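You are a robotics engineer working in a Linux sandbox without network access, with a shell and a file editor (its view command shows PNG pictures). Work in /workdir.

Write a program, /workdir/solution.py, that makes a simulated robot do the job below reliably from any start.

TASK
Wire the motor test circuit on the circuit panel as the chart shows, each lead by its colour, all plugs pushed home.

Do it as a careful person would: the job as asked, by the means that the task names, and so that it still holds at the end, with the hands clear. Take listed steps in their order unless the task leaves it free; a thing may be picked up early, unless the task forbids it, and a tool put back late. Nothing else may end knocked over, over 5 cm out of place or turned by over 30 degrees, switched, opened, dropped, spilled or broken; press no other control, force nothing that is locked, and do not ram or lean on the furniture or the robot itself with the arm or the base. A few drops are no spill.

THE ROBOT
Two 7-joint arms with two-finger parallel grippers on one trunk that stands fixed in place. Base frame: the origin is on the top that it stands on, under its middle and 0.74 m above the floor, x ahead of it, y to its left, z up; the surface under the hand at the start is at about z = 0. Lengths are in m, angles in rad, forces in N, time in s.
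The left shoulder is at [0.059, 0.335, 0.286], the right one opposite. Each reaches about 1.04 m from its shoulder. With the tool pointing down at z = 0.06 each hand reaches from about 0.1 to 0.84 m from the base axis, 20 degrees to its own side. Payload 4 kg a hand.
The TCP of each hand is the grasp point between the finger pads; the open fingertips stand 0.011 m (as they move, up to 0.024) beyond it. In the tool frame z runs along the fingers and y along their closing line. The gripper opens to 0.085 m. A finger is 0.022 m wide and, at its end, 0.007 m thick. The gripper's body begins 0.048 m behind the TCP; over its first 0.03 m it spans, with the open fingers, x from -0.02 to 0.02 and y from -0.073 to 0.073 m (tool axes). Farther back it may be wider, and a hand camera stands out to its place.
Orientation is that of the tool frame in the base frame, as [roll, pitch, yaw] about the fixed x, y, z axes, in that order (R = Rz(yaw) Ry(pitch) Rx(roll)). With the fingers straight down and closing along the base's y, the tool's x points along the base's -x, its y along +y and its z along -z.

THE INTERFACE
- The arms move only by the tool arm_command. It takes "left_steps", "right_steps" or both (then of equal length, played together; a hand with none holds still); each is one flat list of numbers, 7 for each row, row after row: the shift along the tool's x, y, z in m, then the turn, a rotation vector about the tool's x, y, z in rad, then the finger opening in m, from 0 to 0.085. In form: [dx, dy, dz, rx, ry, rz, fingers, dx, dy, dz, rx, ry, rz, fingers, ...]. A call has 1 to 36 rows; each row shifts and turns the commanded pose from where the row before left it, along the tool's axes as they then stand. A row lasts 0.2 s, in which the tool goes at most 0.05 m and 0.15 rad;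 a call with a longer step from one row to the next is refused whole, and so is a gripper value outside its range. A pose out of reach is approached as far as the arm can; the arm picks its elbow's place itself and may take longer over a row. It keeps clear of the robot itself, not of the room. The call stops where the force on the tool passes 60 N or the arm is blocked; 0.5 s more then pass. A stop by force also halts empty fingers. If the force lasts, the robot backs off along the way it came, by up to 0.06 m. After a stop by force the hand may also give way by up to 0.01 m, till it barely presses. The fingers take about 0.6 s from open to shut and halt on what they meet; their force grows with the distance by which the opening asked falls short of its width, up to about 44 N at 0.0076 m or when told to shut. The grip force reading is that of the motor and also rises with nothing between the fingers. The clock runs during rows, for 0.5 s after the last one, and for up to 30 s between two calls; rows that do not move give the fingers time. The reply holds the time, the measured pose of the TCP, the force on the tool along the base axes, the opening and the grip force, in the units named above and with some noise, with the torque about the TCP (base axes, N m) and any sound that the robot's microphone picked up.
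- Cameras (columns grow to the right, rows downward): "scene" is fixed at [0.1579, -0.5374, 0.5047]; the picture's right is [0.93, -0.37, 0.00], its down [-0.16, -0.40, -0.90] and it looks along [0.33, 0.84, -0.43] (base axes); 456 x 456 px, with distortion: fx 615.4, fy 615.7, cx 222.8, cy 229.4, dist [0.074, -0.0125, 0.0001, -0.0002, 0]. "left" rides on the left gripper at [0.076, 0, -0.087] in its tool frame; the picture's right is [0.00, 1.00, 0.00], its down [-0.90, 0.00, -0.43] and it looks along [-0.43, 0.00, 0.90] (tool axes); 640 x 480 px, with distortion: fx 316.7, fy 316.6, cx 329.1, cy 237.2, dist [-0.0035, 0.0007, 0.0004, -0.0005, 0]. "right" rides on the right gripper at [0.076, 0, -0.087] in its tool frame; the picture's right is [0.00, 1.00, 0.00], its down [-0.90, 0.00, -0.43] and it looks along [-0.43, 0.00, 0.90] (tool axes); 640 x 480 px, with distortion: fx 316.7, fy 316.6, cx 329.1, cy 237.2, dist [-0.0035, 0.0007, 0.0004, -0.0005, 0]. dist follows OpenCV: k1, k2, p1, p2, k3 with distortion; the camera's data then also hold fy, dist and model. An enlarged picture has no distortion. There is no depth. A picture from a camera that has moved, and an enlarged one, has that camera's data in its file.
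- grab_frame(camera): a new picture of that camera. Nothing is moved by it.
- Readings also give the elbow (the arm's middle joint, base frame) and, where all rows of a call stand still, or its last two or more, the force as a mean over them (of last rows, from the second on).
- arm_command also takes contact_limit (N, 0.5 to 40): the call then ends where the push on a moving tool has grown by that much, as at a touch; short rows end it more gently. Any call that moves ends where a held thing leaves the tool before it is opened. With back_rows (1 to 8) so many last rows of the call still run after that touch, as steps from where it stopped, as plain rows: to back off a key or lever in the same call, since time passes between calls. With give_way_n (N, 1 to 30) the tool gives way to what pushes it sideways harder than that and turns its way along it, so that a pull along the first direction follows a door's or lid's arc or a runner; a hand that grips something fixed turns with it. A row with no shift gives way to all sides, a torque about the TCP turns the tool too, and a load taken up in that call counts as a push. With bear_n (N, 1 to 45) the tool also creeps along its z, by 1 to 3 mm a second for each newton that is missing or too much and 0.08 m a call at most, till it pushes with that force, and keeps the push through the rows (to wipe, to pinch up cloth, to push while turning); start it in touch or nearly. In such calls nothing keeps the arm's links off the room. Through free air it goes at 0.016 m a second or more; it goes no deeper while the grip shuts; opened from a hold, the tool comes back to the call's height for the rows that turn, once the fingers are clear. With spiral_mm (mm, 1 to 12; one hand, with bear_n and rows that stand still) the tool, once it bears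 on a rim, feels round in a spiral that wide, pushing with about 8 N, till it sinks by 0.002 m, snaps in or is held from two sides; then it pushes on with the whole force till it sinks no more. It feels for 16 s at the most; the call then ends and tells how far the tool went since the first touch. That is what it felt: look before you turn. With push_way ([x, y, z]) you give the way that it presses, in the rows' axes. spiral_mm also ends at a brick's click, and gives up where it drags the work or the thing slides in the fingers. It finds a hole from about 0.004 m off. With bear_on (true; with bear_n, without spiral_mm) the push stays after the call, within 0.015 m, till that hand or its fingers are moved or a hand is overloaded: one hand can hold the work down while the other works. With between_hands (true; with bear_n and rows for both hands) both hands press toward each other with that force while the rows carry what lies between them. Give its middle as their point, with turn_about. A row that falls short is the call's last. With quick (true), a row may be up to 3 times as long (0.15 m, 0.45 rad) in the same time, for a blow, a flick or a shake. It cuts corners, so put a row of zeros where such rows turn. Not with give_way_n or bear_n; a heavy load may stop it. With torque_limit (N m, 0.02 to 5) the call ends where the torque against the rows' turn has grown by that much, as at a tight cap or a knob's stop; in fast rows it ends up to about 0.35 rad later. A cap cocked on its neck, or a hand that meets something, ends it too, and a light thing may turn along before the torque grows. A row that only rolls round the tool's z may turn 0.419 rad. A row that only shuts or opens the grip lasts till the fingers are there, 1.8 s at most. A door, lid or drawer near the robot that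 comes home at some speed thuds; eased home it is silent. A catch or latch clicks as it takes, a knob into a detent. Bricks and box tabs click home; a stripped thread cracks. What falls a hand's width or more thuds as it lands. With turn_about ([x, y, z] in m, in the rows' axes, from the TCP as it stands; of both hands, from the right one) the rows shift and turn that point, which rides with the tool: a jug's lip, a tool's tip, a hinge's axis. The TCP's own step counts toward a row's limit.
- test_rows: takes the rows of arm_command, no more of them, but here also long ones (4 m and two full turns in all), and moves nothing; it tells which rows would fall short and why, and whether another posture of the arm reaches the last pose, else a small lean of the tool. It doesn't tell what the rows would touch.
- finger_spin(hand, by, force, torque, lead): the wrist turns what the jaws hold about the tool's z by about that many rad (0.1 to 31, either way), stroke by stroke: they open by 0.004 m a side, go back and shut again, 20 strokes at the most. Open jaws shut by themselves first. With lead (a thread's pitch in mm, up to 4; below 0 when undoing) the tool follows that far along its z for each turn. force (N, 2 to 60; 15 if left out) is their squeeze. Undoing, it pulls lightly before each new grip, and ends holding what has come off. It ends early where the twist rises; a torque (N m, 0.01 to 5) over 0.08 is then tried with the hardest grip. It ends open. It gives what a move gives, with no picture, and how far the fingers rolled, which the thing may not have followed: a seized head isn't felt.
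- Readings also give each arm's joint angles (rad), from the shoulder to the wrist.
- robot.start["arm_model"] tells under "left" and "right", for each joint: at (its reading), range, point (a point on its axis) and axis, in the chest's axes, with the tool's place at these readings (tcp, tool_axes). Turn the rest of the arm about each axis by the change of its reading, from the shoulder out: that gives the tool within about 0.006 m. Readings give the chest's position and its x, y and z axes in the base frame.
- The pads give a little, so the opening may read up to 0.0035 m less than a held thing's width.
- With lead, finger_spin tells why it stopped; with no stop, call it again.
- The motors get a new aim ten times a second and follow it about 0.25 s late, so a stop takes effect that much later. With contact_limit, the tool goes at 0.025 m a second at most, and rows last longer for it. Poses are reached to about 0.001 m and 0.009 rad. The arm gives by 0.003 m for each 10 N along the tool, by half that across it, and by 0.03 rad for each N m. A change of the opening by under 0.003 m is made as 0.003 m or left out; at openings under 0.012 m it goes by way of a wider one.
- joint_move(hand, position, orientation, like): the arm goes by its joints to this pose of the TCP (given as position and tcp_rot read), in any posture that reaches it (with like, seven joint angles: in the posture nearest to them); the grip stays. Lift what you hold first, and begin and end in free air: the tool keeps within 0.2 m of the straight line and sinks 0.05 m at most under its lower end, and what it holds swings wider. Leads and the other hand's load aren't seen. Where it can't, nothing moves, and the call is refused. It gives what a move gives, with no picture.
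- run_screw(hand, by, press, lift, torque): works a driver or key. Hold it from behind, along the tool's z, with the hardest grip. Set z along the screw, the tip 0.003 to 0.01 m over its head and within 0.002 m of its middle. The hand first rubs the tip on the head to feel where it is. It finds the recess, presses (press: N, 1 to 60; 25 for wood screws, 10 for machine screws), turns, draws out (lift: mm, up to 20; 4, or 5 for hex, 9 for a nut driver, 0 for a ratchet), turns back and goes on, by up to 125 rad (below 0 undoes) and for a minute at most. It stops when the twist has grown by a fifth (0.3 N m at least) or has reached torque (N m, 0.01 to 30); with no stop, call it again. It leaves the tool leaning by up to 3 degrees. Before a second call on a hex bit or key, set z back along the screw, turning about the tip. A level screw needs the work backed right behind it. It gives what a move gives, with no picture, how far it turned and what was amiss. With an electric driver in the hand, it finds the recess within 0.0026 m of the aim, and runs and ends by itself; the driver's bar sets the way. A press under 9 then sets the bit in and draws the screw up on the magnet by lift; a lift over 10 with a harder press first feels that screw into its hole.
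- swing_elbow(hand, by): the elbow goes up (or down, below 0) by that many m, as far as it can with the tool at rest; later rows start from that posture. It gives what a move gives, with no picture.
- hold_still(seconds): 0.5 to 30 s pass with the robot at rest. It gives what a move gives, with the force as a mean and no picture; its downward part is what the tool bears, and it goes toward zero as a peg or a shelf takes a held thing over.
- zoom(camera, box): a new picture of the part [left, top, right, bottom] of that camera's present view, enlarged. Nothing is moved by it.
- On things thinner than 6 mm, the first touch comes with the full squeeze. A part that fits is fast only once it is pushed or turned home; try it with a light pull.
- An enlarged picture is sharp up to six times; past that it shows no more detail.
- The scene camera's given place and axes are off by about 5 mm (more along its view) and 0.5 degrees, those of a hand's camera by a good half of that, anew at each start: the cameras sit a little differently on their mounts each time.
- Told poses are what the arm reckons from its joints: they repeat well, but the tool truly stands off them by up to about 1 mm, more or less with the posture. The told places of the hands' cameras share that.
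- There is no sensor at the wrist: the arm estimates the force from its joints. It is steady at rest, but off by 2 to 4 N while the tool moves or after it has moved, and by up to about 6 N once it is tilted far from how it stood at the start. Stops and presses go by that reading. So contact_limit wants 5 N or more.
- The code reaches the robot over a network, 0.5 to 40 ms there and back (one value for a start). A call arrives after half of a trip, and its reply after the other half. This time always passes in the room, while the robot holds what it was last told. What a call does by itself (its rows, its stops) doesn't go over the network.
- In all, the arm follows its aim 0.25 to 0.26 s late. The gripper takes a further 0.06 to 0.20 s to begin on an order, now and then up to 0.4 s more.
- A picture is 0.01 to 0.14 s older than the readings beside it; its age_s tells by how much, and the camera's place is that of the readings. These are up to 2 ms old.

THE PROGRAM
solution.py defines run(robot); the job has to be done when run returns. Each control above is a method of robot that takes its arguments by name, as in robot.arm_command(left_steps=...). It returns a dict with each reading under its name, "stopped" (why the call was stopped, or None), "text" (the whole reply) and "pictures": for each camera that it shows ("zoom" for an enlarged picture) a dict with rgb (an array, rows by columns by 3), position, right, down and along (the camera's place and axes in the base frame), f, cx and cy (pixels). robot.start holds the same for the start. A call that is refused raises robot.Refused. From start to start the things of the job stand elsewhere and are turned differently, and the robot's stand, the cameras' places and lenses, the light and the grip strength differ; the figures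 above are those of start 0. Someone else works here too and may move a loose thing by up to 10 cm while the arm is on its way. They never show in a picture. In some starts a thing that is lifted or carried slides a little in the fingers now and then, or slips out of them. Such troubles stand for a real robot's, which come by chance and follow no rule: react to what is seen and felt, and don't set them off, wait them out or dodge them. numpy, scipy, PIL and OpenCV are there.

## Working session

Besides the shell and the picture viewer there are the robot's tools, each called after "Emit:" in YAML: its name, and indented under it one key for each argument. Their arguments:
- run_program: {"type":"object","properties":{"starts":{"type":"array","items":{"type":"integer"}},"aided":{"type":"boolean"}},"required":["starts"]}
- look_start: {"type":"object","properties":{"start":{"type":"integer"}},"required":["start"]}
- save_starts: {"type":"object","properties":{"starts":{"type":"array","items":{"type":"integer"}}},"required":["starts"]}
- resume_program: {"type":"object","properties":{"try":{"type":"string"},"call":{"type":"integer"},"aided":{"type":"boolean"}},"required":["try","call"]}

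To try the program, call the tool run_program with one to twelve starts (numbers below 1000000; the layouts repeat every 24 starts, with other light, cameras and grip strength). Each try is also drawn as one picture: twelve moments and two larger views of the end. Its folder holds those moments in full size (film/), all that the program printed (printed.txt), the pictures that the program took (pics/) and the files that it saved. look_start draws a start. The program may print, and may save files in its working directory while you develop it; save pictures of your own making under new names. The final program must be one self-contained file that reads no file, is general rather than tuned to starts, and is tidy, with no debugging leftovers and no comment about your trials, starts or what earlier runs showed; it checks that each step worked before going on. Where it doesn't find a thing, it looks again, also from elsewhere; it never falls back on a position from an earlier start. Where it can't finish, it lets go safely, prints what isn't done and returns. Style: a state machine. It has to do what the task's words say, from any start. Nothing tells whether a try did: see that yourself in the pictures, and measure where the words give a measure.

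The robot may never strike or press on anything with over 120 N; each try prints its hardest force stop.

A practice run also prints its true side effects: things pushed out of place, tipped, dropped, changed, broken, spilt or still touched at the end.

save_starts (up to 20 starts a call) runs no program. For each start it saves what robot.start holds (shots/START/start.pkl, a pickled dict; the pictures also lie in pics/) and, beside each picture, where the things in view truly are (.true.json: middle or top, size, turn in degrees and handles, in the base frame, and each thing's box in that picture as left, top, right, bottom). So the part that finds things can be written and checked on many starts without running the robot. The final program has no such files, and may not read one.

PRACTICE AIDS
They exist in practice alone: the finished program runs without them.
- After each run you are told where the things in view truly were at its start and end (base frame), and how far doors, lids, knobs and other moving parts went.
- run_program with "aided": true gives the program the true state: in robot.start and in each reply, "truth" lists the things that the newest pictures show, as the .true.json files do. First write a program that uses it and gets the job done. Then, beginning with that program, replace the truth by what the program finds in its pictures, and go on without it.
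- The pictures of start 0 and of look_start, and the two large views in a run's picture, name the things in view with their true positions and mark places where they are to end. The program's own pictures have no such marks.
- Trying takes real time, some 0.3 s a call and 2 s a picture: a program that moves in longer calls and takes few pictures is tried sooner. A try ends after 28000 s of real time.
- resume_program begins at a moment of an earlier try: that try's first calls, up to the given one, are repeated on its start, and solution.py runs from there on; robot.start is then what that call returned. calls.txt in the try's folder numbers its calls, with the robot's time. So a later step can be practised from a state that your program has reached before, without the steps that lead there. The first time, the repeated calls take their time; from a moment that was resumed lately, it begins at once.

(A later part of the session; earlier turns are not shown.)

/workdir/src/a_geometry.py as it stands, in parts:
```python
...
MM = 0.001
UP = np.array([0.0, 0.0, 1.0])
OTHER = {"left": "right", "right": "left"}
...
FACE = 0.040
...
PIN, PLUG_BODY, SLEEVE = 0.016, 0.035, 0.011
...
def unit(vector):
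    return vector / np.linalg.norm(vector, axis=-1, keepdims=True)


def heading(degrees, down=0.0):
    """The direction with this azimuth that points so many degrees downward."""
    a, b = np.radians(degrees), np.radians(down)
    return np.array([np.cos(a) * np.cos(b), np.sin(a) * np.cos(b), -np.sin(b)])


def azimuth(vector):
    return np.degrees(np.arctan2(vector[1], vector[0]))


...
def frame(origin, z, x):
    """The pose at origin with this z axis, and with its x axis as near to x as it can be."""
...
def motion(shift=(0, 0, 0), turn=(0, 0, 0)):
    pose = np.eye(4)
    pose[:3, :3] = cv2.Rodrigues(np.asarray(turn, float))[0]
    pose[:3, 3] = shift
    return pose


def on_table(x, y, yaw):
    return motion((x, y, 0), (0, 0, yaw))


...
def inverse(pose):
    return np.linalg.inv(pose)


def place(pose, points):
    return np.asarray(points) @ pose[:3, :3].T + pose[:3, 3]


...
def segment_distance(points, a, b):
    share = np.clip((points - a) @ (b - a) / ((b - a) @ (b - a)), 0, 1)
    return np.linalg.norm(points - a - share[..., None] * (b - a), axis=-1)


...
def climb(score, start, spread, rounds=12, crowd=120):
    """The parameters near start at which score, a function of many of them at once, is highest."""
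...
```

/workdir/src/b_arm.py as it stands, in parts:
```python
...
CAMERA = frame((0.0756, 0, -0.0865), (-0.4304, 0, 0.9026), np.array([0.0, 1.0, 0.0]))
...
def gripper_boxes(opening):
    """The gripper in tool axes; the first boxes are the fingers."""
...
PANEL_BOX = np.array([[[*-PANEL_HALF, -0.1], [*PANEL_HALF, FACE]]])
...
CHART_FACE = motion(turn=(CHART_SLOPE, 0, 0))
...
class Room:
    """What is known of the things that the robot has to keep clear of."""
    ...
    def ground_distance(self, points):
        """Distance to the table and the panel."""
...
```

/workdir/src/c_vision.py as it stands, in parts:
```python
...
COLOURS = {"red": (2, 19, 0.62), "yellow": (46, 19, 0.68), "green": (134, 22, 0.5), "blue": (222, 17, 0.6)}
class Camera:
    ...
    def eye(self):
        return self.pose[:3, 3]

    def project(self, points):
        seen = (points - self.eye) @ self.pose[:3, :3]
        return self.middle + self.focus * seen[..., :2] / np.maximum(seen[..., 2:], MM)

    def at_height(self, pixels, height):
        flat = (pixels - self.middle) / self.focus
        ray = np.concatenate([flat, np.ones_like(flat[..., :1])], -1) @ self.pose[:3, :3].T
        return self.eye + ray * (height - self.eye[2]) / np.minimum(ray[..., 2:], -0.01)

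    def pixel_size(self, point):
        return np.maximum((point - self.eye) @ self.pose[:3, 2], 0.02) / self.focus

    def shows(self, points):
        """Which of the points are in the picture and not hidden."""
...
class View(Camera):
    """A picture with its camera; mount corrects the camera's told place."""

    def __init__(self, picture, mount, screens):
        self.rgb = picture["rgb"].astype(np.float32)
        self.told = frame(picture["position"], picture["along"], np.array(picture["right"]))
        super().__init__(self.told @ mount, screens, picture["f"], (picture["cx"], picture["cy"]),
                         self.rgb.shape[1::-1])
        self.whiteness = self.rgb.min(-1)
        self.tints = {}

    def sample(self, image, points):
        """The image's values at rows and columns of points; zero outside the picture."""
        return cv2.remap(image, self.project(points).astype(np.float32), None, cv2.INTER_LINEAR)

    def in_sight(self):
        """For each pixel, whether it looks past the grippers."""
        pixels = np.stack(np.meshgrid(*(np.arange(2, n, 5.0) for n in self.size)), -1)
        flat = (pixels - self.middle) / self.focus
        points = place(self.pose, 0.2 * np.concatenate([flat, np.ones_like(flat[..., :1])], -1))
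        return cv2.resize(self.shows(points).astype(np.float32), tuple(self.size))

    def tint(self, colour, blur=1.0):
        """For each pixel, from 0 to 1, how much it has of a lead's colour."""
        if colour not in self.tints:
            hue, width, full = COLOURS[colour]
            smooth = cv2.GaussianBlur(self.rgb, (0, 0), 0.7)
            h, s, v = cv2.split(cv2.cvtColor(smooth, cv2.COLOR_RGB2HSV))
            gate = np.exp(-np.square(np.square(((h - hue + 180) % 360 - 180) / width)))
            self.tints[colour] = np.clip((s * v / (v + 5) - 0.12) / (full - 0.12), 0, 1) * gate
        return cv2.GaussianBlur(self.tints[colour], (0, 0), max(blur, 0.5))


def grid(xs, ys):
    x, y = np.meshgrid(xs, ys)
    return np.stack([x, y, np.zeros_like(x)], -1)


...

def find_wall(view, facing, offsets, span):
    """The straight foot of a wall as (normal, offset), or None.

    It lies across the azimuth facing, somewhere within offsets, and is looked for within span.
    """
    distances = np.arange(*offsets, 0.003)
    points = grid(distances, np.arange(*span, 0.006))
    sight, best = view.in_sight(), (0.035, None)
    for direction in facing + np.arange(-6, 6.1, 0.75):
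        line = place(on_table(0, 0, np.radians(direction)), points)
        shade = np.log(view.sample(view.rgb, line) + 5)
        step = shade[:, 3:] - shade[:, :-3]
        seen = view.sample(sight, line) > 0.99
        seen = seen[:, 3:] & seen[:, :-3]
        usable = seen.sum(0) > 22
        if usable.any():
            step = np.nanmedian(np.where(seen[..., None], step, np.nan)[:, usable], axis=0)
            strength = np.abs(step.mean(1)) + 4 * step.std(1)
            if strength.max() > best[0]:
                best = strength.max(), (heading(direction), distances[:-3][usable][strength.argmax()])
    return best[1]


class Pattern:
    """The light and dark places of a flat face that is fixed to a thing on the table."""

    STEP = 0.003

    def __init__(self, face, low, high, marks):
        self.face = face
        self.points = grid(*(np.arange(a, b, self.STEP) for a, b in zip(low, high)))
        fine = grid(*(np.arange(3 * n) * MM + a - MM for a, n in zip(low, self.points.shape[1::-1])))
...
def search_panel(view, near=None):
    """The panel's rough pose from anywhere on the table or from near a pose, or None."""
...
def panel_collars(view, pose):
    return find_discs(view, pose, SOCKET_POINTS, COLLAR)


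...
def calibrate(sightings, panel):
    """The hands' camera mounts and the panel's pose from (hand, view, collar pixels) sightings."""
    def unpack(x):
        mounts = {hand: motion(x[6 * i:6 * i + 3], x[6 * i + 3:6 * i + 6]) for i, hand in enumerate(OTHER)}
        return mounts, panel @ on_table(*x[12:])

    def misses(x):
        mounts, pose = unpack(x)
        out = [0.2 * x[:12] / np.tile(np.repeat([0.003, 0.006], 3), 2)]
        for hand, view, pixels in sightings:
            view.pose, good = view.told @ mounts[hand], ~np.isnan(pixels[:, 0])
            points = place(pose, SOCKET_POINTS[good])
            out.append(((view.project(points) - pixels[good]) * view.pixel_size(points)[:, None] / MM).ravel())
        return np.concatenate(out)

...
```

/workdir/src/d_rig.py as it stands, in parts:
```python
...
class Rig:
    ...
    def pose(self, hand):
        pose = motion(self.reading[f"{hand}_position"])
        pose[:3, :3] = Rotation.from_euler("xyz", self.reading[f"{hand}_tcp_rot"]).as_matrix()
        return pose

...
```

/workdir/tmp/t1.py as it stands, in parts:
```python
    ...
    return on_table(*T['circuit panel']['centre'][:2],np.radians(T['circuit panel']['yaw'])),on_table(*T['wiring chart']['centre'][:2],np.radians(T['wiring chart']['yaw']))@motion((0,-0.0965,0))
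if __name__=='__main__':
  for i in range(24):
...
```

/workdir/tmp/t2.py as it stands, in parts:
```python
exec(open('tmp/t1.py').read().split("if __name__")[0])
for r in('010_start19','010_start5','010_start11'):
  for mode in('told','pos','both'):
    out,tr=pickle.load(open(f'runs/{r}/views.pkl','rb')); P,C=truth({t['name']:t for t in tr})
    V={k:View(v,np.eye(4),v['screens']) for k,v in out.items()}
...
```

```bash
cd /workdir; python - <<'E'
import re
s=open('src/c_vision.py').read()
s=s.replace('''    """A picture with its camera; mount corrects the camera's told place."""

    def __init__(self, picture, mount, screens):
        self.rgb = picture["rgb"].astype(np.float32)
        self.told = frame(picture["position"], picture["along"], np.array(picture["right"]))
        super().__init__(self.told @ mount, screens, picture["f"], (picture["cx"], picture["cy"]),
                         self.rgb.shape[1::-1])
''','''    """A picture from the camera that sits at mount on a tool."""

    def __init__(self, picture, tool, mount, screens):
        self.rgb, self.tool = picture["rgb"].astype(np.float32), tool
        super().__init__(tool @ mount, screens, picture["f"], (picture["cx"], picture["cy"]),
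                         self.rgb.shape[1::-1])
''')
s=s.replace('''        mounts = {hand: motion(x[6 * i:6 * i + 3], x[6 * i + 3:6 * i + 6]) for i, hand in enumerate(OTHER)}
''','''        mounts = {hand: CAMERA @ motion(*x[6 * i:6 * i + 6].reshape(2, 3)) for i, hand in enumerate(OTHER)}
''').replace("view.told @ mounts[hand]","view.tool @ mounts[hand]")
a=s.index('def find_wall'); b=s.index('class Pattern')
s=s[:a]+'''def find_wall(view, facings, offsets, span):
    """The straight foot of a wall as (normal, offset), or None.

    It lies across one of the azimuths facings, within offsets, and is looked for within span.
    """
    distances = np.arange(*offsets, 0.003)
    points = grid(distances, np.arange(*span, 0.006))
    bare = view.in_sight() - 2 * sum(view.tint(colour, 2) for colour in COLOURS)
    best = 0.035, None
    for facing in facings:
        line = place(on_table(0, 0, np.radians(facing)), points)
        shade = np.log(view.sample(view.rgb, line) + 5)
        seen = view.sample(bare, line) > 0.6
        step, seen = shade[:, 4:] - shade[:, :-4], seen[:, 4:] & seen[:, :-4]
        usable = seen.sum(0) > 18
        if usable.any():
            step = np.nanmedian(np.where(seen[..., None], step, np.nan)[:, usable], axis=0)
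            strength = np.abs(step.mean(1)) + 4 * step.std(1)
            if strength.max() > best[0]:
                best = strength.max(), (heading(facing), distances[1:-3][usable][strength.argmax()])
    return best[1]


'''+s[b:]
open('src/c_vision.py','w').write(s)
E
cat > tmp/base.py <<'E'
import pickle,sys,json,time,glob
exec(''.join(open(f).read() for f in sorted(glob.glob('src/[a-e]*.py'))))
np.set_printoptions(precision=3,suppress=True,linewidth=200)
def tp(s,h):
    T=motion(s[h+'_position']); T[:3,:3]=Rotation.from_euler('xyz',s[h+'_tcp_rot']).as_matrix(); return T
def err(p,q):
    if p is None: return None
    d=inverse(q)@p; return np.r_[d[:2,3]*1000,azimuth(d[:3,0])].round(1)
def truth(T):
    return on_table(*T['circuit panel']['centre'][:2],np.radians(T['circuit panel']['yaw'])),on_table(*T['wiring chart']['centre'][:2],np.radians(T['wiring chart']['yaw']))@motion((0,-0.0965,0))
def shot(i):
    s=pickle.load(open(f'shots/{i}/start.pkl','rb'))
    L=[t for c in('left','right','scene') for t in json.load(open(f'shots/{i}/pics/000_{c}.true.json'))['things']]
    return s,L
E
cat > tmp/t3.py <<'E'
exec(open('tmp/base.py').read())
ims=[]
for i in range(24):
    s,L=shot(i); sc=[(tp(s,h),gripper_boxes(0.085)) for h in OTHER]
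    V=View(s['pictures']['left'],tp(s,'left'),CAMERA,sc)
    lw=find_wall(V,np.arange(86,94.1,0.5),(V.eye[1]+0.05,1.0),(-0.62,-0.1))
    bw=find_wall(V,[azimuth(lw[0])-90],(0.55,0.95),(lw[1]-0.35,lw[1]-0.02)) if lw else None
    print(i,[w and (round(float(azimuth(w[0])),1),round(float(w[1]),3)) for w in(lw,bw)],s['left_position'],s['right_position'])
    im=np.ascontiguousarray(V.rgb[...,::-1].astype(np.uint8))
    for w,r in((lw,(-0.7,-0.1)),(bw,(0.1,0.8))):
        if w:
            p=V.project(np.array([w[0]*w[1]+np.cross(UP,w[0])*t for t in np.linspace(*r,20)]))
            for q in p: cv2.circle(im,tuple(int(c) for c in q),4,(255,0,255),-1)
    ims.append(cv2.resize(im,(256,192),interpolation=cv2.INTER_AREA))
cv2.imwrite('tmp/a.png',np.vstack([np.hstack(ims[i:i+6]) for i in range(0,24,6)]))
E
python tmp/t3.py
```

```text
0 [(90.0, 0.695), (0.0, 0.709)] [0.3596, 0.5337, 0.3621] [0.4516, 0.0855, 0.2646]
1 [(89.5, 0.743), (-0.5, 0.658)] [0.4994, 0.5191, 0.2927] [0.3752, 0.0292, 0.2795]
2 [(90.0, 0.695), (0.0, 0.709)] [0.4312, 0.456, 0.3081] [0.3764, 0.0097, 0.2645]
3 [(90.0, 0.685), (0.0, 0.703)] [0.3623, 0.5119, 0.3432] [0.3753, 0.0251, 0.3014]
4 [(90.0, 0.438), None] [0.2544, 0.2766, 0.2926] [0.4557, -0.0605, 0.2321]
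5 [(90.5, 0.44), (0.5, 0.661)] [0.2703, 0.2614, 0.361] [0.3743, -0.037, 0.3007]
6 [(90.0, 0.742), (0.0, 0.664)] [0.3705, 0.548, 0.3263] [0.3752, 0.0292, 0.2858]
7 [(90.5, 0.69), (0.5, 0.715)] [0.4476, 0.4962, 0.327] [0.3691, 0.0729, 0.2319]
8 [(90.0, 0.694), (0.0, 0.712)] [0.4649, 0.6077, 0.2678] [0.3754, 0.0281, 0.2715]
9 [(89.5, 0.799), (-0.5, 0.697)] [0.4122, 0.6291, 0.3304] [0.3741, 0.0366, 0.2985]
10 [(90.5, 0.44), None] [0.2556, 0.2761, 0.2702] [0.3761, -0.0058, 0.3027]
11 [(89.5, 0.449), (-0.5, 0.658)] [0.4009, 0.3664, 0.308] [0.3761, 0.0038, 0.337]
12 [(90.0, 0.699), (0.0, 0.706)] [0.4091, 0.5142, 0.3523] [0.3759, 0.0118, 0.232]
13 [(90.0, 0.745), (0.0, 0.661)] [0.3863, 0.494, 0.3372] [0.3757, 0.0121, 0.2696]
14 [(90.5, 0.692), (0.5, 0.718)] [0.4351, 0.5726, 0.3465] [0.3745, 0.0327, 0.3023]
15 [(90.0, 0.695), (0.0, 0.709)] [0.4958, 0.5373, 0.3201] [0.3728, 0.0516, 0.2323]
16 [(90.0, 0.738), (0.0, 0.661)] [0.3978, 0.4692, 0.3193] [0.3714, 0.0588, 0.2609]
17 [(90.0, 0.74), (0.0, 0.664)] [0.5173, 0.5339, 0.2898] [0.4508, 0.0903, 0.2893]
18 [(91.0, 0.683), (1.0, 0.721)] [0.4265, 0.4594, 0.3032] [0.3764, 0.0047, 0.2574]
19 [(90.0, 0.691), (0.0, 0.715)] [0.4346, 0.4522, 0.324] [0.3755, 0.0248, 0.2322]
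20 [(89.5, 0.695), (-0.5, 0.649)] [0.3481, 0.5216, 0.362] [0.3709, 0.0634, 0.2719]
21 [(89.5, 0.747), (-0.5, 0.652)] [0.4342, 0.5676, 0.3058] [0.374, 0.0428, 0.2318]
22 [(89.5, 0.795), (-0.5, 0.703)] [0.4451, 0.6066, 0.2691] [0.377, -0.0, 0.2317]
23 [(90.0, 0.443), (0.0, 0.655)] [0.3198, 0.3301, 0.3507] [0.3748, -0.0219, 0.3569]
```

View /workdir/tmp/a.png

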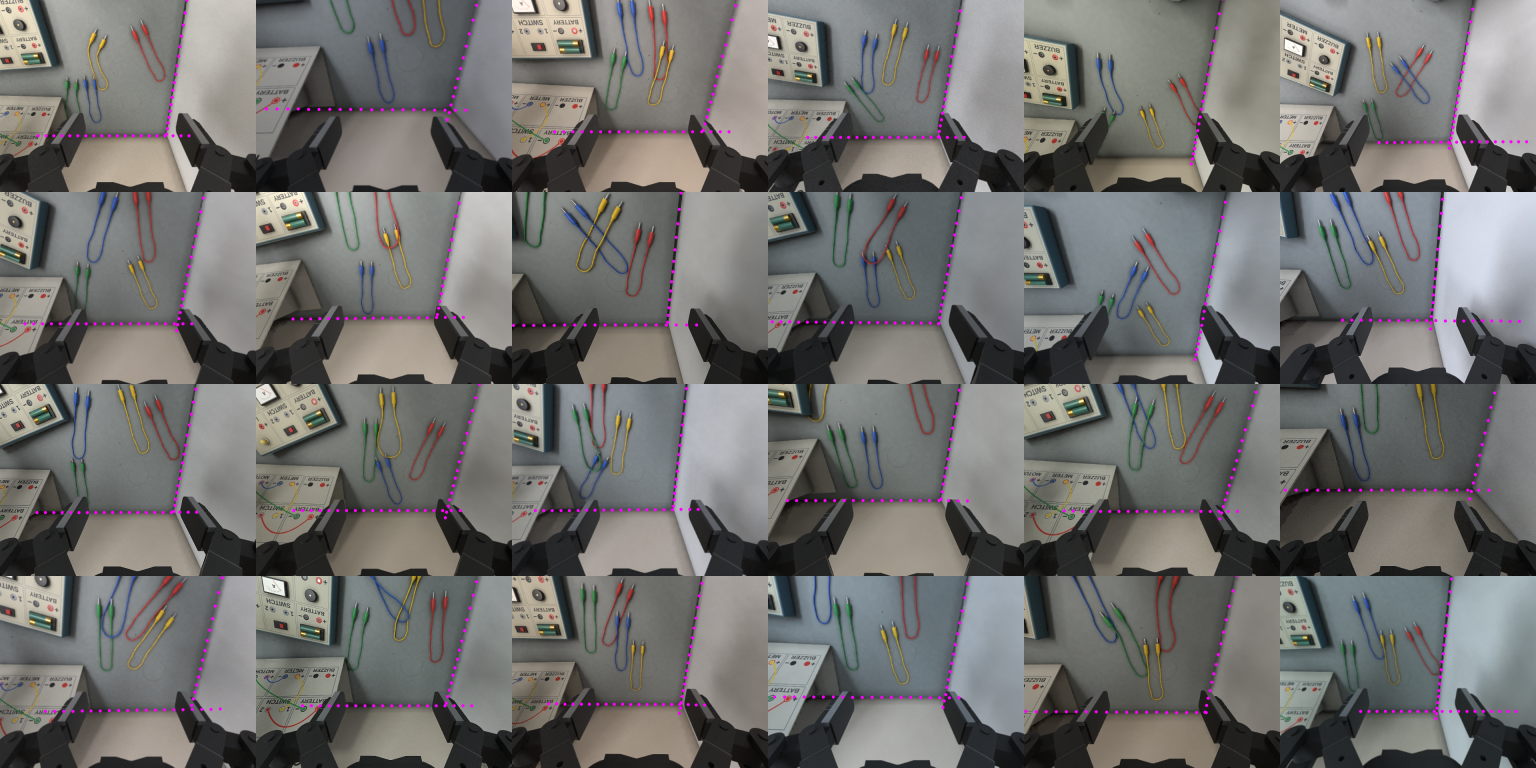

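```bash
cd /workdir; git mv 2>/dev/null; mv src/d_rig.py src/e_rig.py; python - <<'E'
s=open('src/c_vision.py').read()
a=s.index('    def tint(self'); b=s.index('def grid(')
s=s[:a]+'''    def tint(self, colour, blur=1.0):
        """For each pixel, from 0 to 1, how much it has of a lead's colour."""
        if colour not in self.tints:
            hue, width, full = COLOURS[colour]
            smooth = cv2.GaussianBlur(self.rgb, (0, 0), 0.7)
            h, s, v = cv2.split(cv2.cvtColor(smooth, cv2.COLOR_RGB2HSV))
            gate = np.exp(-np.square(np.square(((h - hue + 180) % 360 - 180) / width)))
            self.tints[colour] = np.clip((s * v / (v + 5) - 0.12) / (full - 0.12), 0, 1) * gate
        return cv2.GaussianBlur(self.tints[colour], (0, 0), max(blur, 0.4))


'''+s[b:]
open('src/c_vision.py','w').write(s)
E
cat > src/d_plugs.py <<'E'
# ---------------------------------------------------------------- finding plugs

@dataclass
class Plug:
    """The middle of a sleeve's front face, the way its pin points, and how well it matched."""
    front: np.ndarray
    axis: np.ndarray
    match: float = 1.0

    def at(self, behind):
        return self.front - np.multiply.outer(behind, self.axis)

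    @property
    def middle(self):
        return self.at(0.011)

    @property
    def ends(self):
        return self.at(np.array([-PIN, PLUG_BODY]))

    def moved(self, pose):
        return Plug(place(pose, self.front), pose[:3, :3] @ self.axis, self.match)


# A plug's outline as (distance behind the front face, radius), and its front rim as cosines.
PROFILE = MM * np.array([(2, 5.5), (5, 5.5), (8, 5.5), (12, 5.5), (16, 5.5), (20, 5.5), (24, 5.0),
                         (26, 4.6), (29.5, 3.1), (32, 2.9), (35, 2.6), (39, 1.7)])
RIM = np.array([-0.75, -0.65, -0.55, 0.55, 0.65, 0.75])
PLUG_MATCH = 0.42


def outline(eye, fronts, axes, reach):
    """For many plugs, points by reach inside and outside their outline, and which of them count."""
    sight = unit(fronts - 0.011 * axes - eye)
    along = (axes * sight).sum(-1, keepdims=True)
    side, onward = unit(np.cross(axes, sight) + 1e-9), unit(axes - along * sight + 1e-9)
    bulge = np.cross(axes, side) * np.where(along < 0, -1, 1)
    fronts, axes, side, onward, bulge = (each[:, None] for each in (fronts, axes, side, onward, bulge))
    behind, radius = np.tile(PROFILE, (2, 1)).T
    outward = side * np.repeat([1, -1], len(PROFILE))[:, None]
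    flank = fronts - behind[:, None] * axes + radius[:, None] * outward
    rim = fronts + SLEEVE / 2 * (RIM[:, None] * side + np.sqrt(1 - RIM ** 2)[:, None] * bulge)
    flank_step = outward * np.minimum(reach, radius)[:, None]
    edge = np.concatenate([flank, rim], 1)
    step = np.concatenate([flank_step, np.broadcast_to(reach * onward, rim.shape)], 1)
    covered = np.sqrt((SLEEVE / 2) ** 2 - radius ** 2 + 1e-12) * np.abs(along)
    clear = (behind < 0.027) | ((behind - 0.023) * np.sqrt(1 - along ** 2) > covered)
    return edge - step, edge + step, np.concatenate([clear, np.ones(rim.shape[:2], bool)], 1)


class Matcher:
    """Tells how well plugs near a given one match some views, at a sharpness in metres."""

    def __init__(self, views, colour, near, sharpness, whole=False):
        self.parts = []
        for view in views:
            size = view.pixel_size(near.middle).item()
            reach = max(sharpness, 1.3 * size)
            inner, _, clear = outline(view.eye, near.front[None], near.axis[None], reach)
            weights = np.full(clear.shape[1], view.shows(near.middle[None])[0]) if whole else (
                clear & view.shows(inner))[0]
            if weights.sum() > 5:
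                self.parts.append((view, view.tint(colour, 0.55 * reach / size), reach, weights))
        self.count = sum(weights.sum() for *_, weights in self.parts)

    def __call__(self, fronts, axes):
        total = np.zeros(len(fronts))
        for view, tint, reach, weights in self.parts:
            inner, outer, _ = outline(view.eye, fronts, axes, reach)
            total += (view.sample(tint, inner) - view.sample(tint, outer)) @ weights
        return total / max(self.count, 12)


def fit_plug(views, colour, plug, bias, stages, squeeze=None):
    """The plug near the given one that matches best, with a bias on fronts and axes.

    Each stage is a sharpness with a spread of place and direction. With squeeze, a
    direction, the plug lies between two jaws and hardly moves that way.
    """
    for sharpness, shift, turn in stages:
        matcher = Matcher(views, colour, plug, sharpness)
        if not matcher.parts:
            return Plug(plug.front, plug.axis, 0.0)
        across = np.cross(plug.axis, UP if abs(plug.axis[2]) < 0.9 else heading(0))
        ways = frame(plug.middle, plug.axis, across if squeeze is None else squeeze)[:3, :3].T
        ways[0] *= 1 if squeeze is None else 0.15

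        def unpack(x, plug=plug, ways=ways):
            axes = unit(plug.axis + x[:, 3:] @ ways[:2])
            return plug.middle + x[:, :3] @ ways + 0.011 * axes, axes

        best, _ = climb(lambda x: matcher(*unpack(x)) + bias(*unpack(x)), np.zeros(5), [shift] * 3 + [turn] * 2)
        fronts, axes = unpack(best[None])
        plug = Plug(fronts[0], axes[0], matcher(fronts, axes)[0])
    return plug


def resting(room):
    """A bias toward plugs that lie on the table or the panel, and against those sunk into them."""
    def bias(fronts, axes):
        lift = room.ground_distance(np.stack([fronts, fronts - 0.022 * axes])) - SLEEVE / 2
        lift += SLEEVE / 2 * (1 - np.sqrt(1 - np.minimum(axes[:, 2] ** 2, 1)))
        return (-0.025 * np.tanh(np.abs(lift) / 0.005) + 20 * np.minimum(lift + MM, 0)).sum(0)
    return bias


def blobs(view, colour):
    """The pixels of patches of a colour that are too thick for a cord."""
    points = grid(np.arange(0.02, 0.76, 0.002), np.arange(-0.6, 0.82, 0.002)) + SLEEVE / 2 * UP
    size = view.pixel_size(view.at_height(view.middle - (0, 60), 0)).item()
    flat = cv2.GaussianBlur(view.sample(view.tint(colour, 0.6 * MM / size), points), (0, 0), (1.3))
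    peaks = (flat > 0.5) & (flat >= cv2.dilate(flat, np.ones((7, 7))))
    found = points[peaks][np.argsort(-flat[peaks])]
    return view.project(found[view.shows(found + 0.003 * UP) | view.shows(
        view.at_height(view.project(found), FACE + 0.006))][:24])


LIES = np.array([heading(a, down) for a in range(0, 360, 15) for down in (0, -25, 25, 55)])
ROUGH = ((0.002, 0.003, 0.15), (0.0008, 0.001, 0.05))


def find_plugs(views, colour, room, known=()):
    """The loose plugs of a colour, the best match first; known ones are left out."""
    found, bias = [], resting(room)
    for view in views:
        for pixel in blobs(view, colour):
            if any(segment_distance(pixel, *view.project(plug.at(np.array([0, 0.03]))))
                   < 0.006 / view.pixel_size(plug.middle) for plug in [*known, *found]):
                continue
            best = -1, None
            for height in (0.0055, 0.011, 0.018, 0.03, FACE + 0.0055, FACE + 0.018, FACE + 0.035):
                middle = view.at_height(pixel, height)
                if room.ground_distance(middle[None])[0] < 0.002 or not view.shows(middle[None])[0]:
                    continue
                axes = np.tile(LIES, (3, 1))
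                fronts = middle + axes * np.repeat([0.006, 0.011, 0.016], len(LIES))[:, None]
                matcher = Matcher(views, colour, Plug(middle, heading(0)), 0.0025, whole=True)
                scores = matcher(fronts, axes) + bias(fronts, axes)
                if scores.max() > best[0]:
                    best = scores.max(), Plug(fronts[scores.argmax()], axes[scores.argmax()])
            if best[0] > 0.15:
                plug = fit_plug(views, colour, best[1], bias, ROUGH)
                if plug.match > PLUG_MATCH:
                    found.append(plug)
    found.sort(key=lambda plug: -plug.match)
    return [plug for index, plug in enumerate(found)
            if all(np.linalg.norm(plug.middle - other.middle) > 0.009 for other in [*known, *found[:index]])]
E
cat > tmp/t4.py <<'E'
exec(open('tmp/base.py').read())
import os
def trueplugs(L,c):
    out=[]
    for t in L:
        if t['name']==c+' plug' and not any(np.allclose(t['centre'],o['centre']) for o in out): out.append(t)
    return out
def report(P,L,c):
    o=[]
    for p in P:
        T=trueplugs(L,c); d=[np.linalg.norm(p.at(0.0095)-t['centre']) for t in T]
        if not d or min(d)>0.02: o.append('FALSE(%.2f %s)'%(p.match,p.middle)); continue
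        t=T[int(np.argmin(d))]; e=(p.at(0.0095)-t['centre'])*1000
        o.append('%.2f[%.0f %.0f %.0f|%.0f %.0f]'%(p.match,*e,(azimuth(p.axis)-t['yaw']+90+180)%360-180,np.degrees(np.arcsin(p.axis[2]))))
    return c[0]+':'+' '.join(o)
def screens_of(room):
    return [(room.panel,PANEL_BOX-[[0,0,0.002]]),(room.chart@CHART_FACE,np.array([[[-0.21,0,-0.2],[0.21,0.3,0.0]]]))]
if __name__=='__main__':
  for r in('010_start19','010_start5','010_start11'):
    out,tr=pickle.load(open(f'runs/{r}/views.pkl','rb')); P,C=truth({t['name']:t for t in tr})
    L=shot(int(r.split('start')[1]))[1]
    room=Room(P,C)
    mk=lambda k,m: View(out[k],out[k]['screens'][0 if 'left' in k else 1][0],m,out[k]['screens']+screens_of(room))
    S=[]
    for k in out:
        if k.startswith('cal'):
            v=mk(k,CAMERA); p=search_panel(v,P); S.append((k[4:-1],v,panel_collars(v,p)))
    m,p,rms=calibrate(S,P)
    for ks in(['w_left'],['w_left','w_right'],['s_left','w_left']):
        V=[mk(k,m[k[2:]]) for k in ks]; t=time.time()
        print(r,ks,*[report(find_plugs(V,c,room),L,c) for c in COLOURS],'%.1fs'%(time.time()-t))
E
sed -i 's/^PLUG_MATCH = .*/PLUG_MATCH = 0.3/' src/d_plugs.py; python tmp/t4.py
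```

```text
010_start19 ['w_left'] r:0.74[2 -2 5|10 31] FALSE(0.73 [0.349 0.106 0.052]) FALSE(0.73 [0.358 0.568 0.072]) FALSE(0.69 [0.404 0.186 0.077]) 0.60[15 0 5|-19 -68] FALSE(0.40 [0.508 0.624 0.009]) FALSE(0.36 [0.473 0.63  0.006]) y:FALSE(0.73 [0.424 0.31  0.132]) FALSE(0.70 [0.42  0.229 0.071]) FALSE(0.69 [0.306 0.105 0.07 ]) FALSE(0.49 [0.3   0.519 0.072]) FALSE(0.40 [0.441 0.495 0.012]) FALSE(0.38 [0.396 0.472 0.005]) FALSE(0.37 [0.422 0.47  0.006]) FALSE(0.33 [0.374 0.478 0.006]) FALSE(0.31 [0.296 0.1   0.069]) g:0.72[2 -1 -0|2 -0] 0.72[1 -1 -0|2 -0] FALSE(0.54 [0.538 0.317 0.012]) FALSE(0.40 [0.495 0.314 0.006]) FALSE(0.39 [0.539 0.34  0.005]) FALSE(0.35 [0.491 0.354 0.005]) FALSE(0.34 [0.411 0.336 0.006]) b:0.74[2 -1 1|-179 0] FALSE(0.69 [0.285 0.42  0.081]) FALSE(0.58 [0.28  0.412 0.012]) FALSE(0.52 [0.298 0.425 0.012]) FALSE(0.40 [0.387 0.499 0.012]) FALSE(0.40 [0.373 0.469 0.012]) FALSE(0.37 [0.351 0.502 0.005]) FALSE(0.36 [0.313 0.453 0.006]) FALSE(0.36 [0.368 0.507 0.005]) FALSE(0.35 [0.324 0.431 0.006]) FALSE(0.34 [0.358 0.45  0.006]) 1.3s
010_start19 ['w_left', 'w_right'] r:0.74[2 -2 5|10 31] 0.74[-0 -1 0|1 3] FALSE(0.73 [0.358 0.568 0.072]) 0.60[15 0 5|-19 -68] FALSE(0.40 [0.508 0.624 0.009]) FALSE(0.36 [0.473 0.63  0.006]) y:0.51[1 -2 2|3 4] FALSE(0.46 [0.377 0.077 0.071]) FALSE(0.40 [0.432 0.476 0.006]) FALSE(0.39 [0.394 0.472 0.005]) FALSE(0.39 [0.357 0.484 0.005]) FALSE(0.38 [0.395 0.508 0.01 ]) FALSE(0.37 [0.325 0.497 0.005]) FALSE(0.37 [0.386 0.48  0.006]) FALSE(0.36 [0.345 0.52  0.005]) FALSE(0.36 [0.318 0.525 0.006]) FALSE(0.33 [0.304 0.101 0.07 ]) FALSE(0.31 [0.426 0.507 0.005]) FALSE(0.30 [0.415 0.273 0.075]) g:0.74[0 -0 -0|1 1] 0.72[2 -1 0|1 2] FALSE(0.54 [0.538 0.317 0.012]) FALSE(0.40 [0.487 0.318 0.009]) FALSE(0.39 [0.539 0.34  0.005])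 FALSE(0.35 [0.497 0.316 0.009]) FALSE(0.35 [0.42  0.371 0.011]) FALSE(0.35 [0.42  0.336 0.01 ]) FALSE(0.35 [0.431 0.369 0.01 ]) FALSE(0.35 [0.432 0.332 0.01 ]) FALSE(0.35 [0.444 0.367 0.01 ]) FALSE(0.34 [0.458 0.326 0.01 ]) FALSE(0.32 [0.407 0.343 0.005]) FALSE(0.32 [0.495 0.355 0.009]) b:0.69[3 -0 4|178 -6] 0.66[2 -2 3|-179 4] FALSE(0.42 [0.295 0.424 0.008]) FALSE(0.42 [0.277 0.41  0.009]) FALSE(0.40 [0.37  0.467 0.006]) FALSE(0.38 [0.369 0.507 0.006]) FALSE(0.36 [0.348 0.5   0.009]) FALSE(0.35 [0.324 0.431 0.005]) FALSE(0.35 [0.327 0.468 0.007]) FALSE(0.35 [0.387 0.498 0.012]) 2.9s
010_start19 ['s_left', 'w_left'] r:0.75[-0 -0 -0|1 -0] 0.74[-0 -1 -0|1 -0] FALSE(0.36 [0.383 0.178 0.071]) FALSE(0.36 [0.338 0.105 0.052]) FALSE(0.35 [0.507 0.626 0.005]) FALSE(0.35 [0.251 0.125 0.052]) FALSE(0.34 [0.404 0.617 0.006]) FALSE(0.33 [0.448 0.585 0.006]) FALSE(0.31 [0.461 0.633 0.005]) FALSE(0.31 [0.404 0.185 0.075]) y:FALSE(0.43 [0.349 0.133 0.116]) FALSE(0.37 [0.395 0.472 0.006]) FALSE(0.36 [0.429 0.473 0.005]) FALSE(0.34 [0.394 0.513 0.005]) FALSE(0.34 [0.421 0.297 0.113]) FALSE(0.32 [0.309 0.505 0.006]) FALSE(0.32 [0.425 0.255 0.105]) FALSE(0.32 [0.378 0.476 0.005]) FALSE(0.32 [0.315 0.52  0.005]) FALSE(0.30 [0.291 0.118 0.079]) g:0.71[2 -1 -1|2 0] 0.71[1 -1 -1|2 0] FALSE(0.48 [ 0.528 -0.002  0.045]) FALSE(0.39 [0.534 0.354 0.046]) FALSE(0.37 [0.494 0.314 0.005]) FALSE(0.35 [0.538 0.315 0.005]) FALSE(0.34 [0.413 0.335 0.005]) FALSE(0.34 [0.404 0.338 0.005]) FALSE(0.34 [0.418 0.37  0.005]) FALSE(0.31 [0.506 0.349 0.005]) b:0.67[1 -0 -0|-179 1] 0.64[0 -2 -1|-179 -0] FALSE(0.41 [0.298 0.427 0.005]) FALSE(0.38 [0.268 0.409 0.005]) FALSE(0.38 [0.332 0.482 0.005]) FALSE(0.37 [0.354 0.499 0.005]) FALSE(0.37 [0.367 0.507 0.005]) FALSE(0.37 [0.311 0.451 0.005]) FALSE(0.34 [0.371 0.463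 0.005]) FALSE(0.33 [0.333 0.437 0.005]) 2.9s
010_start5 ['w_left'] r:0.68[0 0 -0|1 0] 0.67[1 -1 -0|1 0] FALSE(0.66 [ 0.323 -0.103  0.068]) FALSE(0.50 [ 0.254 -0.164  0.051]) y:FALSE(0.63 [ 0.357 -0.016  0.07 ]) FALSE(0.61 [0.272 0.175 0.103]) 0.61[2 0 -0|1 -0] FALSE(0.61 [ 0.352 -0.058  0.071]) FALSE(0.36 [ 0.214 -0.154  0.071]) FALSE(0.30 [ 0.194 -0.144  0.068]) g:0.71[2 1 2|8 -20] FALSE(0.68 [0.458 0.087 0.042]) b:FALSE(0.68 [0.326 0.208 0.065]) 0.58[13 7 5|-21 -64] FALSE(0.36 [0.444 0.318 0.012]) 0.5s
010_start5 ['w_left', 'w_right'] r:0.68[0 0 -0|1 0] 0.67[1 -1 -0|1 0] y:0.67[1 1 0|-1 1] 0.66[1 1 0|0 1] FALSE(0.40 [ 0.284 -0.206  0.071]) FALSE(0.33 [ 0.353 -0.055  0.074]) FALSE(0.33 [0.378 0.166 0.005]) FALSE(0.32 [ 0.358 -0.098  0.114]) FALSE(0.31 [0.262 0.162 0.006]) FALSE(0.30 [ 0.205 -0.158  0.067]) FALSE(0.30 [0.342 0.122 0.009]) g:0.74[1 1 1|1 1] 0.74[1 1 1|1 0] FALSE(0.67 [0.455 0.12  0.048]) FALSE(0.43 [0.459 0.091 0.054]) b:0.69[1 1 1|1 4] FALSE(0.68 [0.326 0.208 0.065]) 0.58[13 7 5|-21 -64] FALSE(0.36 [0.444 0.318 0.012]) 1.8s
010_start5 ['s_left', 'w_left'] r:FALSE(0.68 [0.243 0.283 0.087]) 0.66[0 0 -1|0 2] 0.66[-0 -1 -1|0 3] FALSE(0.50 [ 0.254 -0.164  0.051]) FALSE(0.36 [ 0.323 -0.013  0.051]) FALSE(0.36 [ 0.204 -0.051  0.051]) FALSE(0.35 [ 0.306 -0.091  0.082]) FALSE(0.31 [0.304 0.294 0.005]) y:FALSE(0.66 [0.217 0.148 0.093]) 0.61[1 -1 -1|1 -0] 0.60[1 -1 -0|1 -0] 0.57[2 4 19|8 -27] FALSE(0.36 [ 0.214 -0.154  0.071]) FALSE(0.30 [ 0.194 -0.144  0.068]) FALSE(0.30 [0.259 0.156 0.006]) g:0.67[-1 2 5|44 -57] 0.67[1 0 -0|2 -0] 0.58[9 4 5|140 -55] b:0.68[-0 -0 -0|1 -0] 0.65[-0 -0 -0|1 -0] FALSE(0.36 [0.389 0.262 0.006]) FALSE(0.30 [0.305 0.246 0.006]) FALSE(0.30 [0.34  0.251 0.07 ]) 1.5s
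010_start11 ['w_left'] r:FALSE(0.69 [0.281 0.003 0.114]) FALSE(0.63 [ 0.294 -0.084  0.071]) FALSE(0.63 [0.21  0.02  0.106]) FALSE(0.59 [ 0.193 -0.046  0.101]) y:FALSE(0.64 [0.308 0.007 0.071]) FALSE(0.58 [ 0.312 -0.031  0.071]) FALSE(0.44 [0.527 0.303 0.006]) FALSE(0.39 [ 0.274 -0.166  0.071]) FALSE(0.39 [ 0.182 -0.156  0.071]) FALSE(0.39 [ 0.195 -0.159  0.071]) FALSE(0.39 [0.527 0.322 0.005]) FALSE(0.36 [0.464 0.316 0.006]) FALSE(0.35 [0.475 0.28  0.006]) FALSE(0.35 [0.445 0.271 0.006]) g:0.79[0 0 -1|-0 0] 0.79[1 -0 -0|0 0] FALSE(0.39 [0.466 0.145 0.012]) FALSE(0.39 [0.421 0.144 0.012]) FALSE(0.38 [0.444 0.144 0.012]) FALSE(0.37 [0.505 0.143 0.006]) FALSE(0.36 [0.382 0.139 0.005]) b:FALSE(0.45 [0.355 0.189 0.006]) FALSE(0.43 [0.424 0.216 0.012]) FALSE(0.42 [0.419 0.207 0.012]) FALSE(0.38 [0.383 0.193 0.005]) 1.0s
010_start11 ['w_left', 'w_right'] r:FALSE(0.32 [0.194 0.027 0.05 ]) FALSE(0.31 [ 0.175 -0.052  0.051]) y:FALSE(0.44 [0.527 0.303 0.006]) FALSE(0.40 [ 0.288 -0.188  0.09 ]) FALSE(0.39 [0.527 0.322 0.005]) FALSE(0.36 [0.464 0.316 0.006]) FALSE(0.35 [0.475 0.28  0.006]) FALSE(0.35 [0.445 0.271 0.006]) FALSE(0.30 [ 0.329 -0.068  0.105]) g:0.81[0 0 -0|-1 -0] 0.80[1 0 -0|0 0] FALSE(0.76 [ 0.457 -0.301  0.085]) 0.61[-1 -9 18|10 19] FALSE(0.45 [0.41  0.112 0.005]) FALSE(0.39 [0.466 0.145 0.012]) FALSE(0.39 [0.421 0.144 0.012]) FALSE(0.38 [0.444 0.144 0.012]) FALSE(0.37 [0.505 0.143 0.006]) FALSE(0.36 [0.382 0.139 0.005]) FALSE(0.35 [0.379 0.112 0.006]) b:FALSE(0.47 [0.279 0.103 0.062]) FALSE(0.45 [0.355 0.189 0.006]) FALSE(0.43 [0.424 0.216 0.012]) FALSE(0.42 [0.419 0.207 0.012]) FALSE(0.38 [0.383 0.193 0.005]) 2.2s
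010_start11 ['s_left', 'w_left'] r:0.72[-1 0 -0|1 -0] FALSE(0.71 [0.247 0.308 0.058]) FALSE(0.63 [ 0.294 -0.084  0.071]) FALSE(0.59 [ 0.193 -0.046  0.101]) y:0.68[0 2 4|15 -34] FALSE(0.66 [0.335 0.293 0.091]) FALSE(0.39 [ 0.274 -0.166  0.071]) FALSE(0.39 [ 0.306 -0.001  0.081]) FALSE(0.39 [ 0.182 -0.156  0.071]) FALSE(0.39 [ 0.195 -0.159  0.071]) FALSE(0.38 [0.521 0.298 0.008]) FALSE(0.33 [0.527 0.324 0.006]) FALSE(0.30 [0.463 0.274 0.008]) g:0.77[1 0 -1|1 2] 0.76[1 0 -1|1 2] 0.43[19 1 4|-179 24] FALSE(0.31 [0.462 0.15  0.008]) FALSE(0.31 [0.416 0.149 0.008]) b:0.65[0 0 -0|2 -0] 0.64[-0 0 -0|2 -1] FALSE(0.39 [0.421 0.211 0.008]) FALSE(0.39 [0.416 0.24  0.006]) FALSE(0.37 [0.424 0.219 0.012]) FALSE(0.37 [0.309 0.211 0.006]) FALSE(0.37 [0.385 0.193 0.007]) FALSE(0.36 [0.299 0.208 0.006]) FALSE(0.35 [0.396 0.196 0.008]) FALSE(0.32 [0.359 0.189 0.007]) 2.3s
```

```bash
cd /workdir; python - <<'E'
import pickle,cv2,numpy as np
rows=[]
for r in('010_start19','010_start11'):
    out,tr=pickle.load(open(f'runs/{r}/views.pkl','rb'))
    rows.append(np.hstack([cv2.resize(out[k]['rgb'][...,::-1],(560,420)) for k in('s_left','w_left','w_right')])); print(out['w_left']['rgb'].shape)
cv2.imwrite('tmp/a.png',np.vstack(rows))
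E
```

```text
(480, 640, 3)
(480, 640, 3)
```

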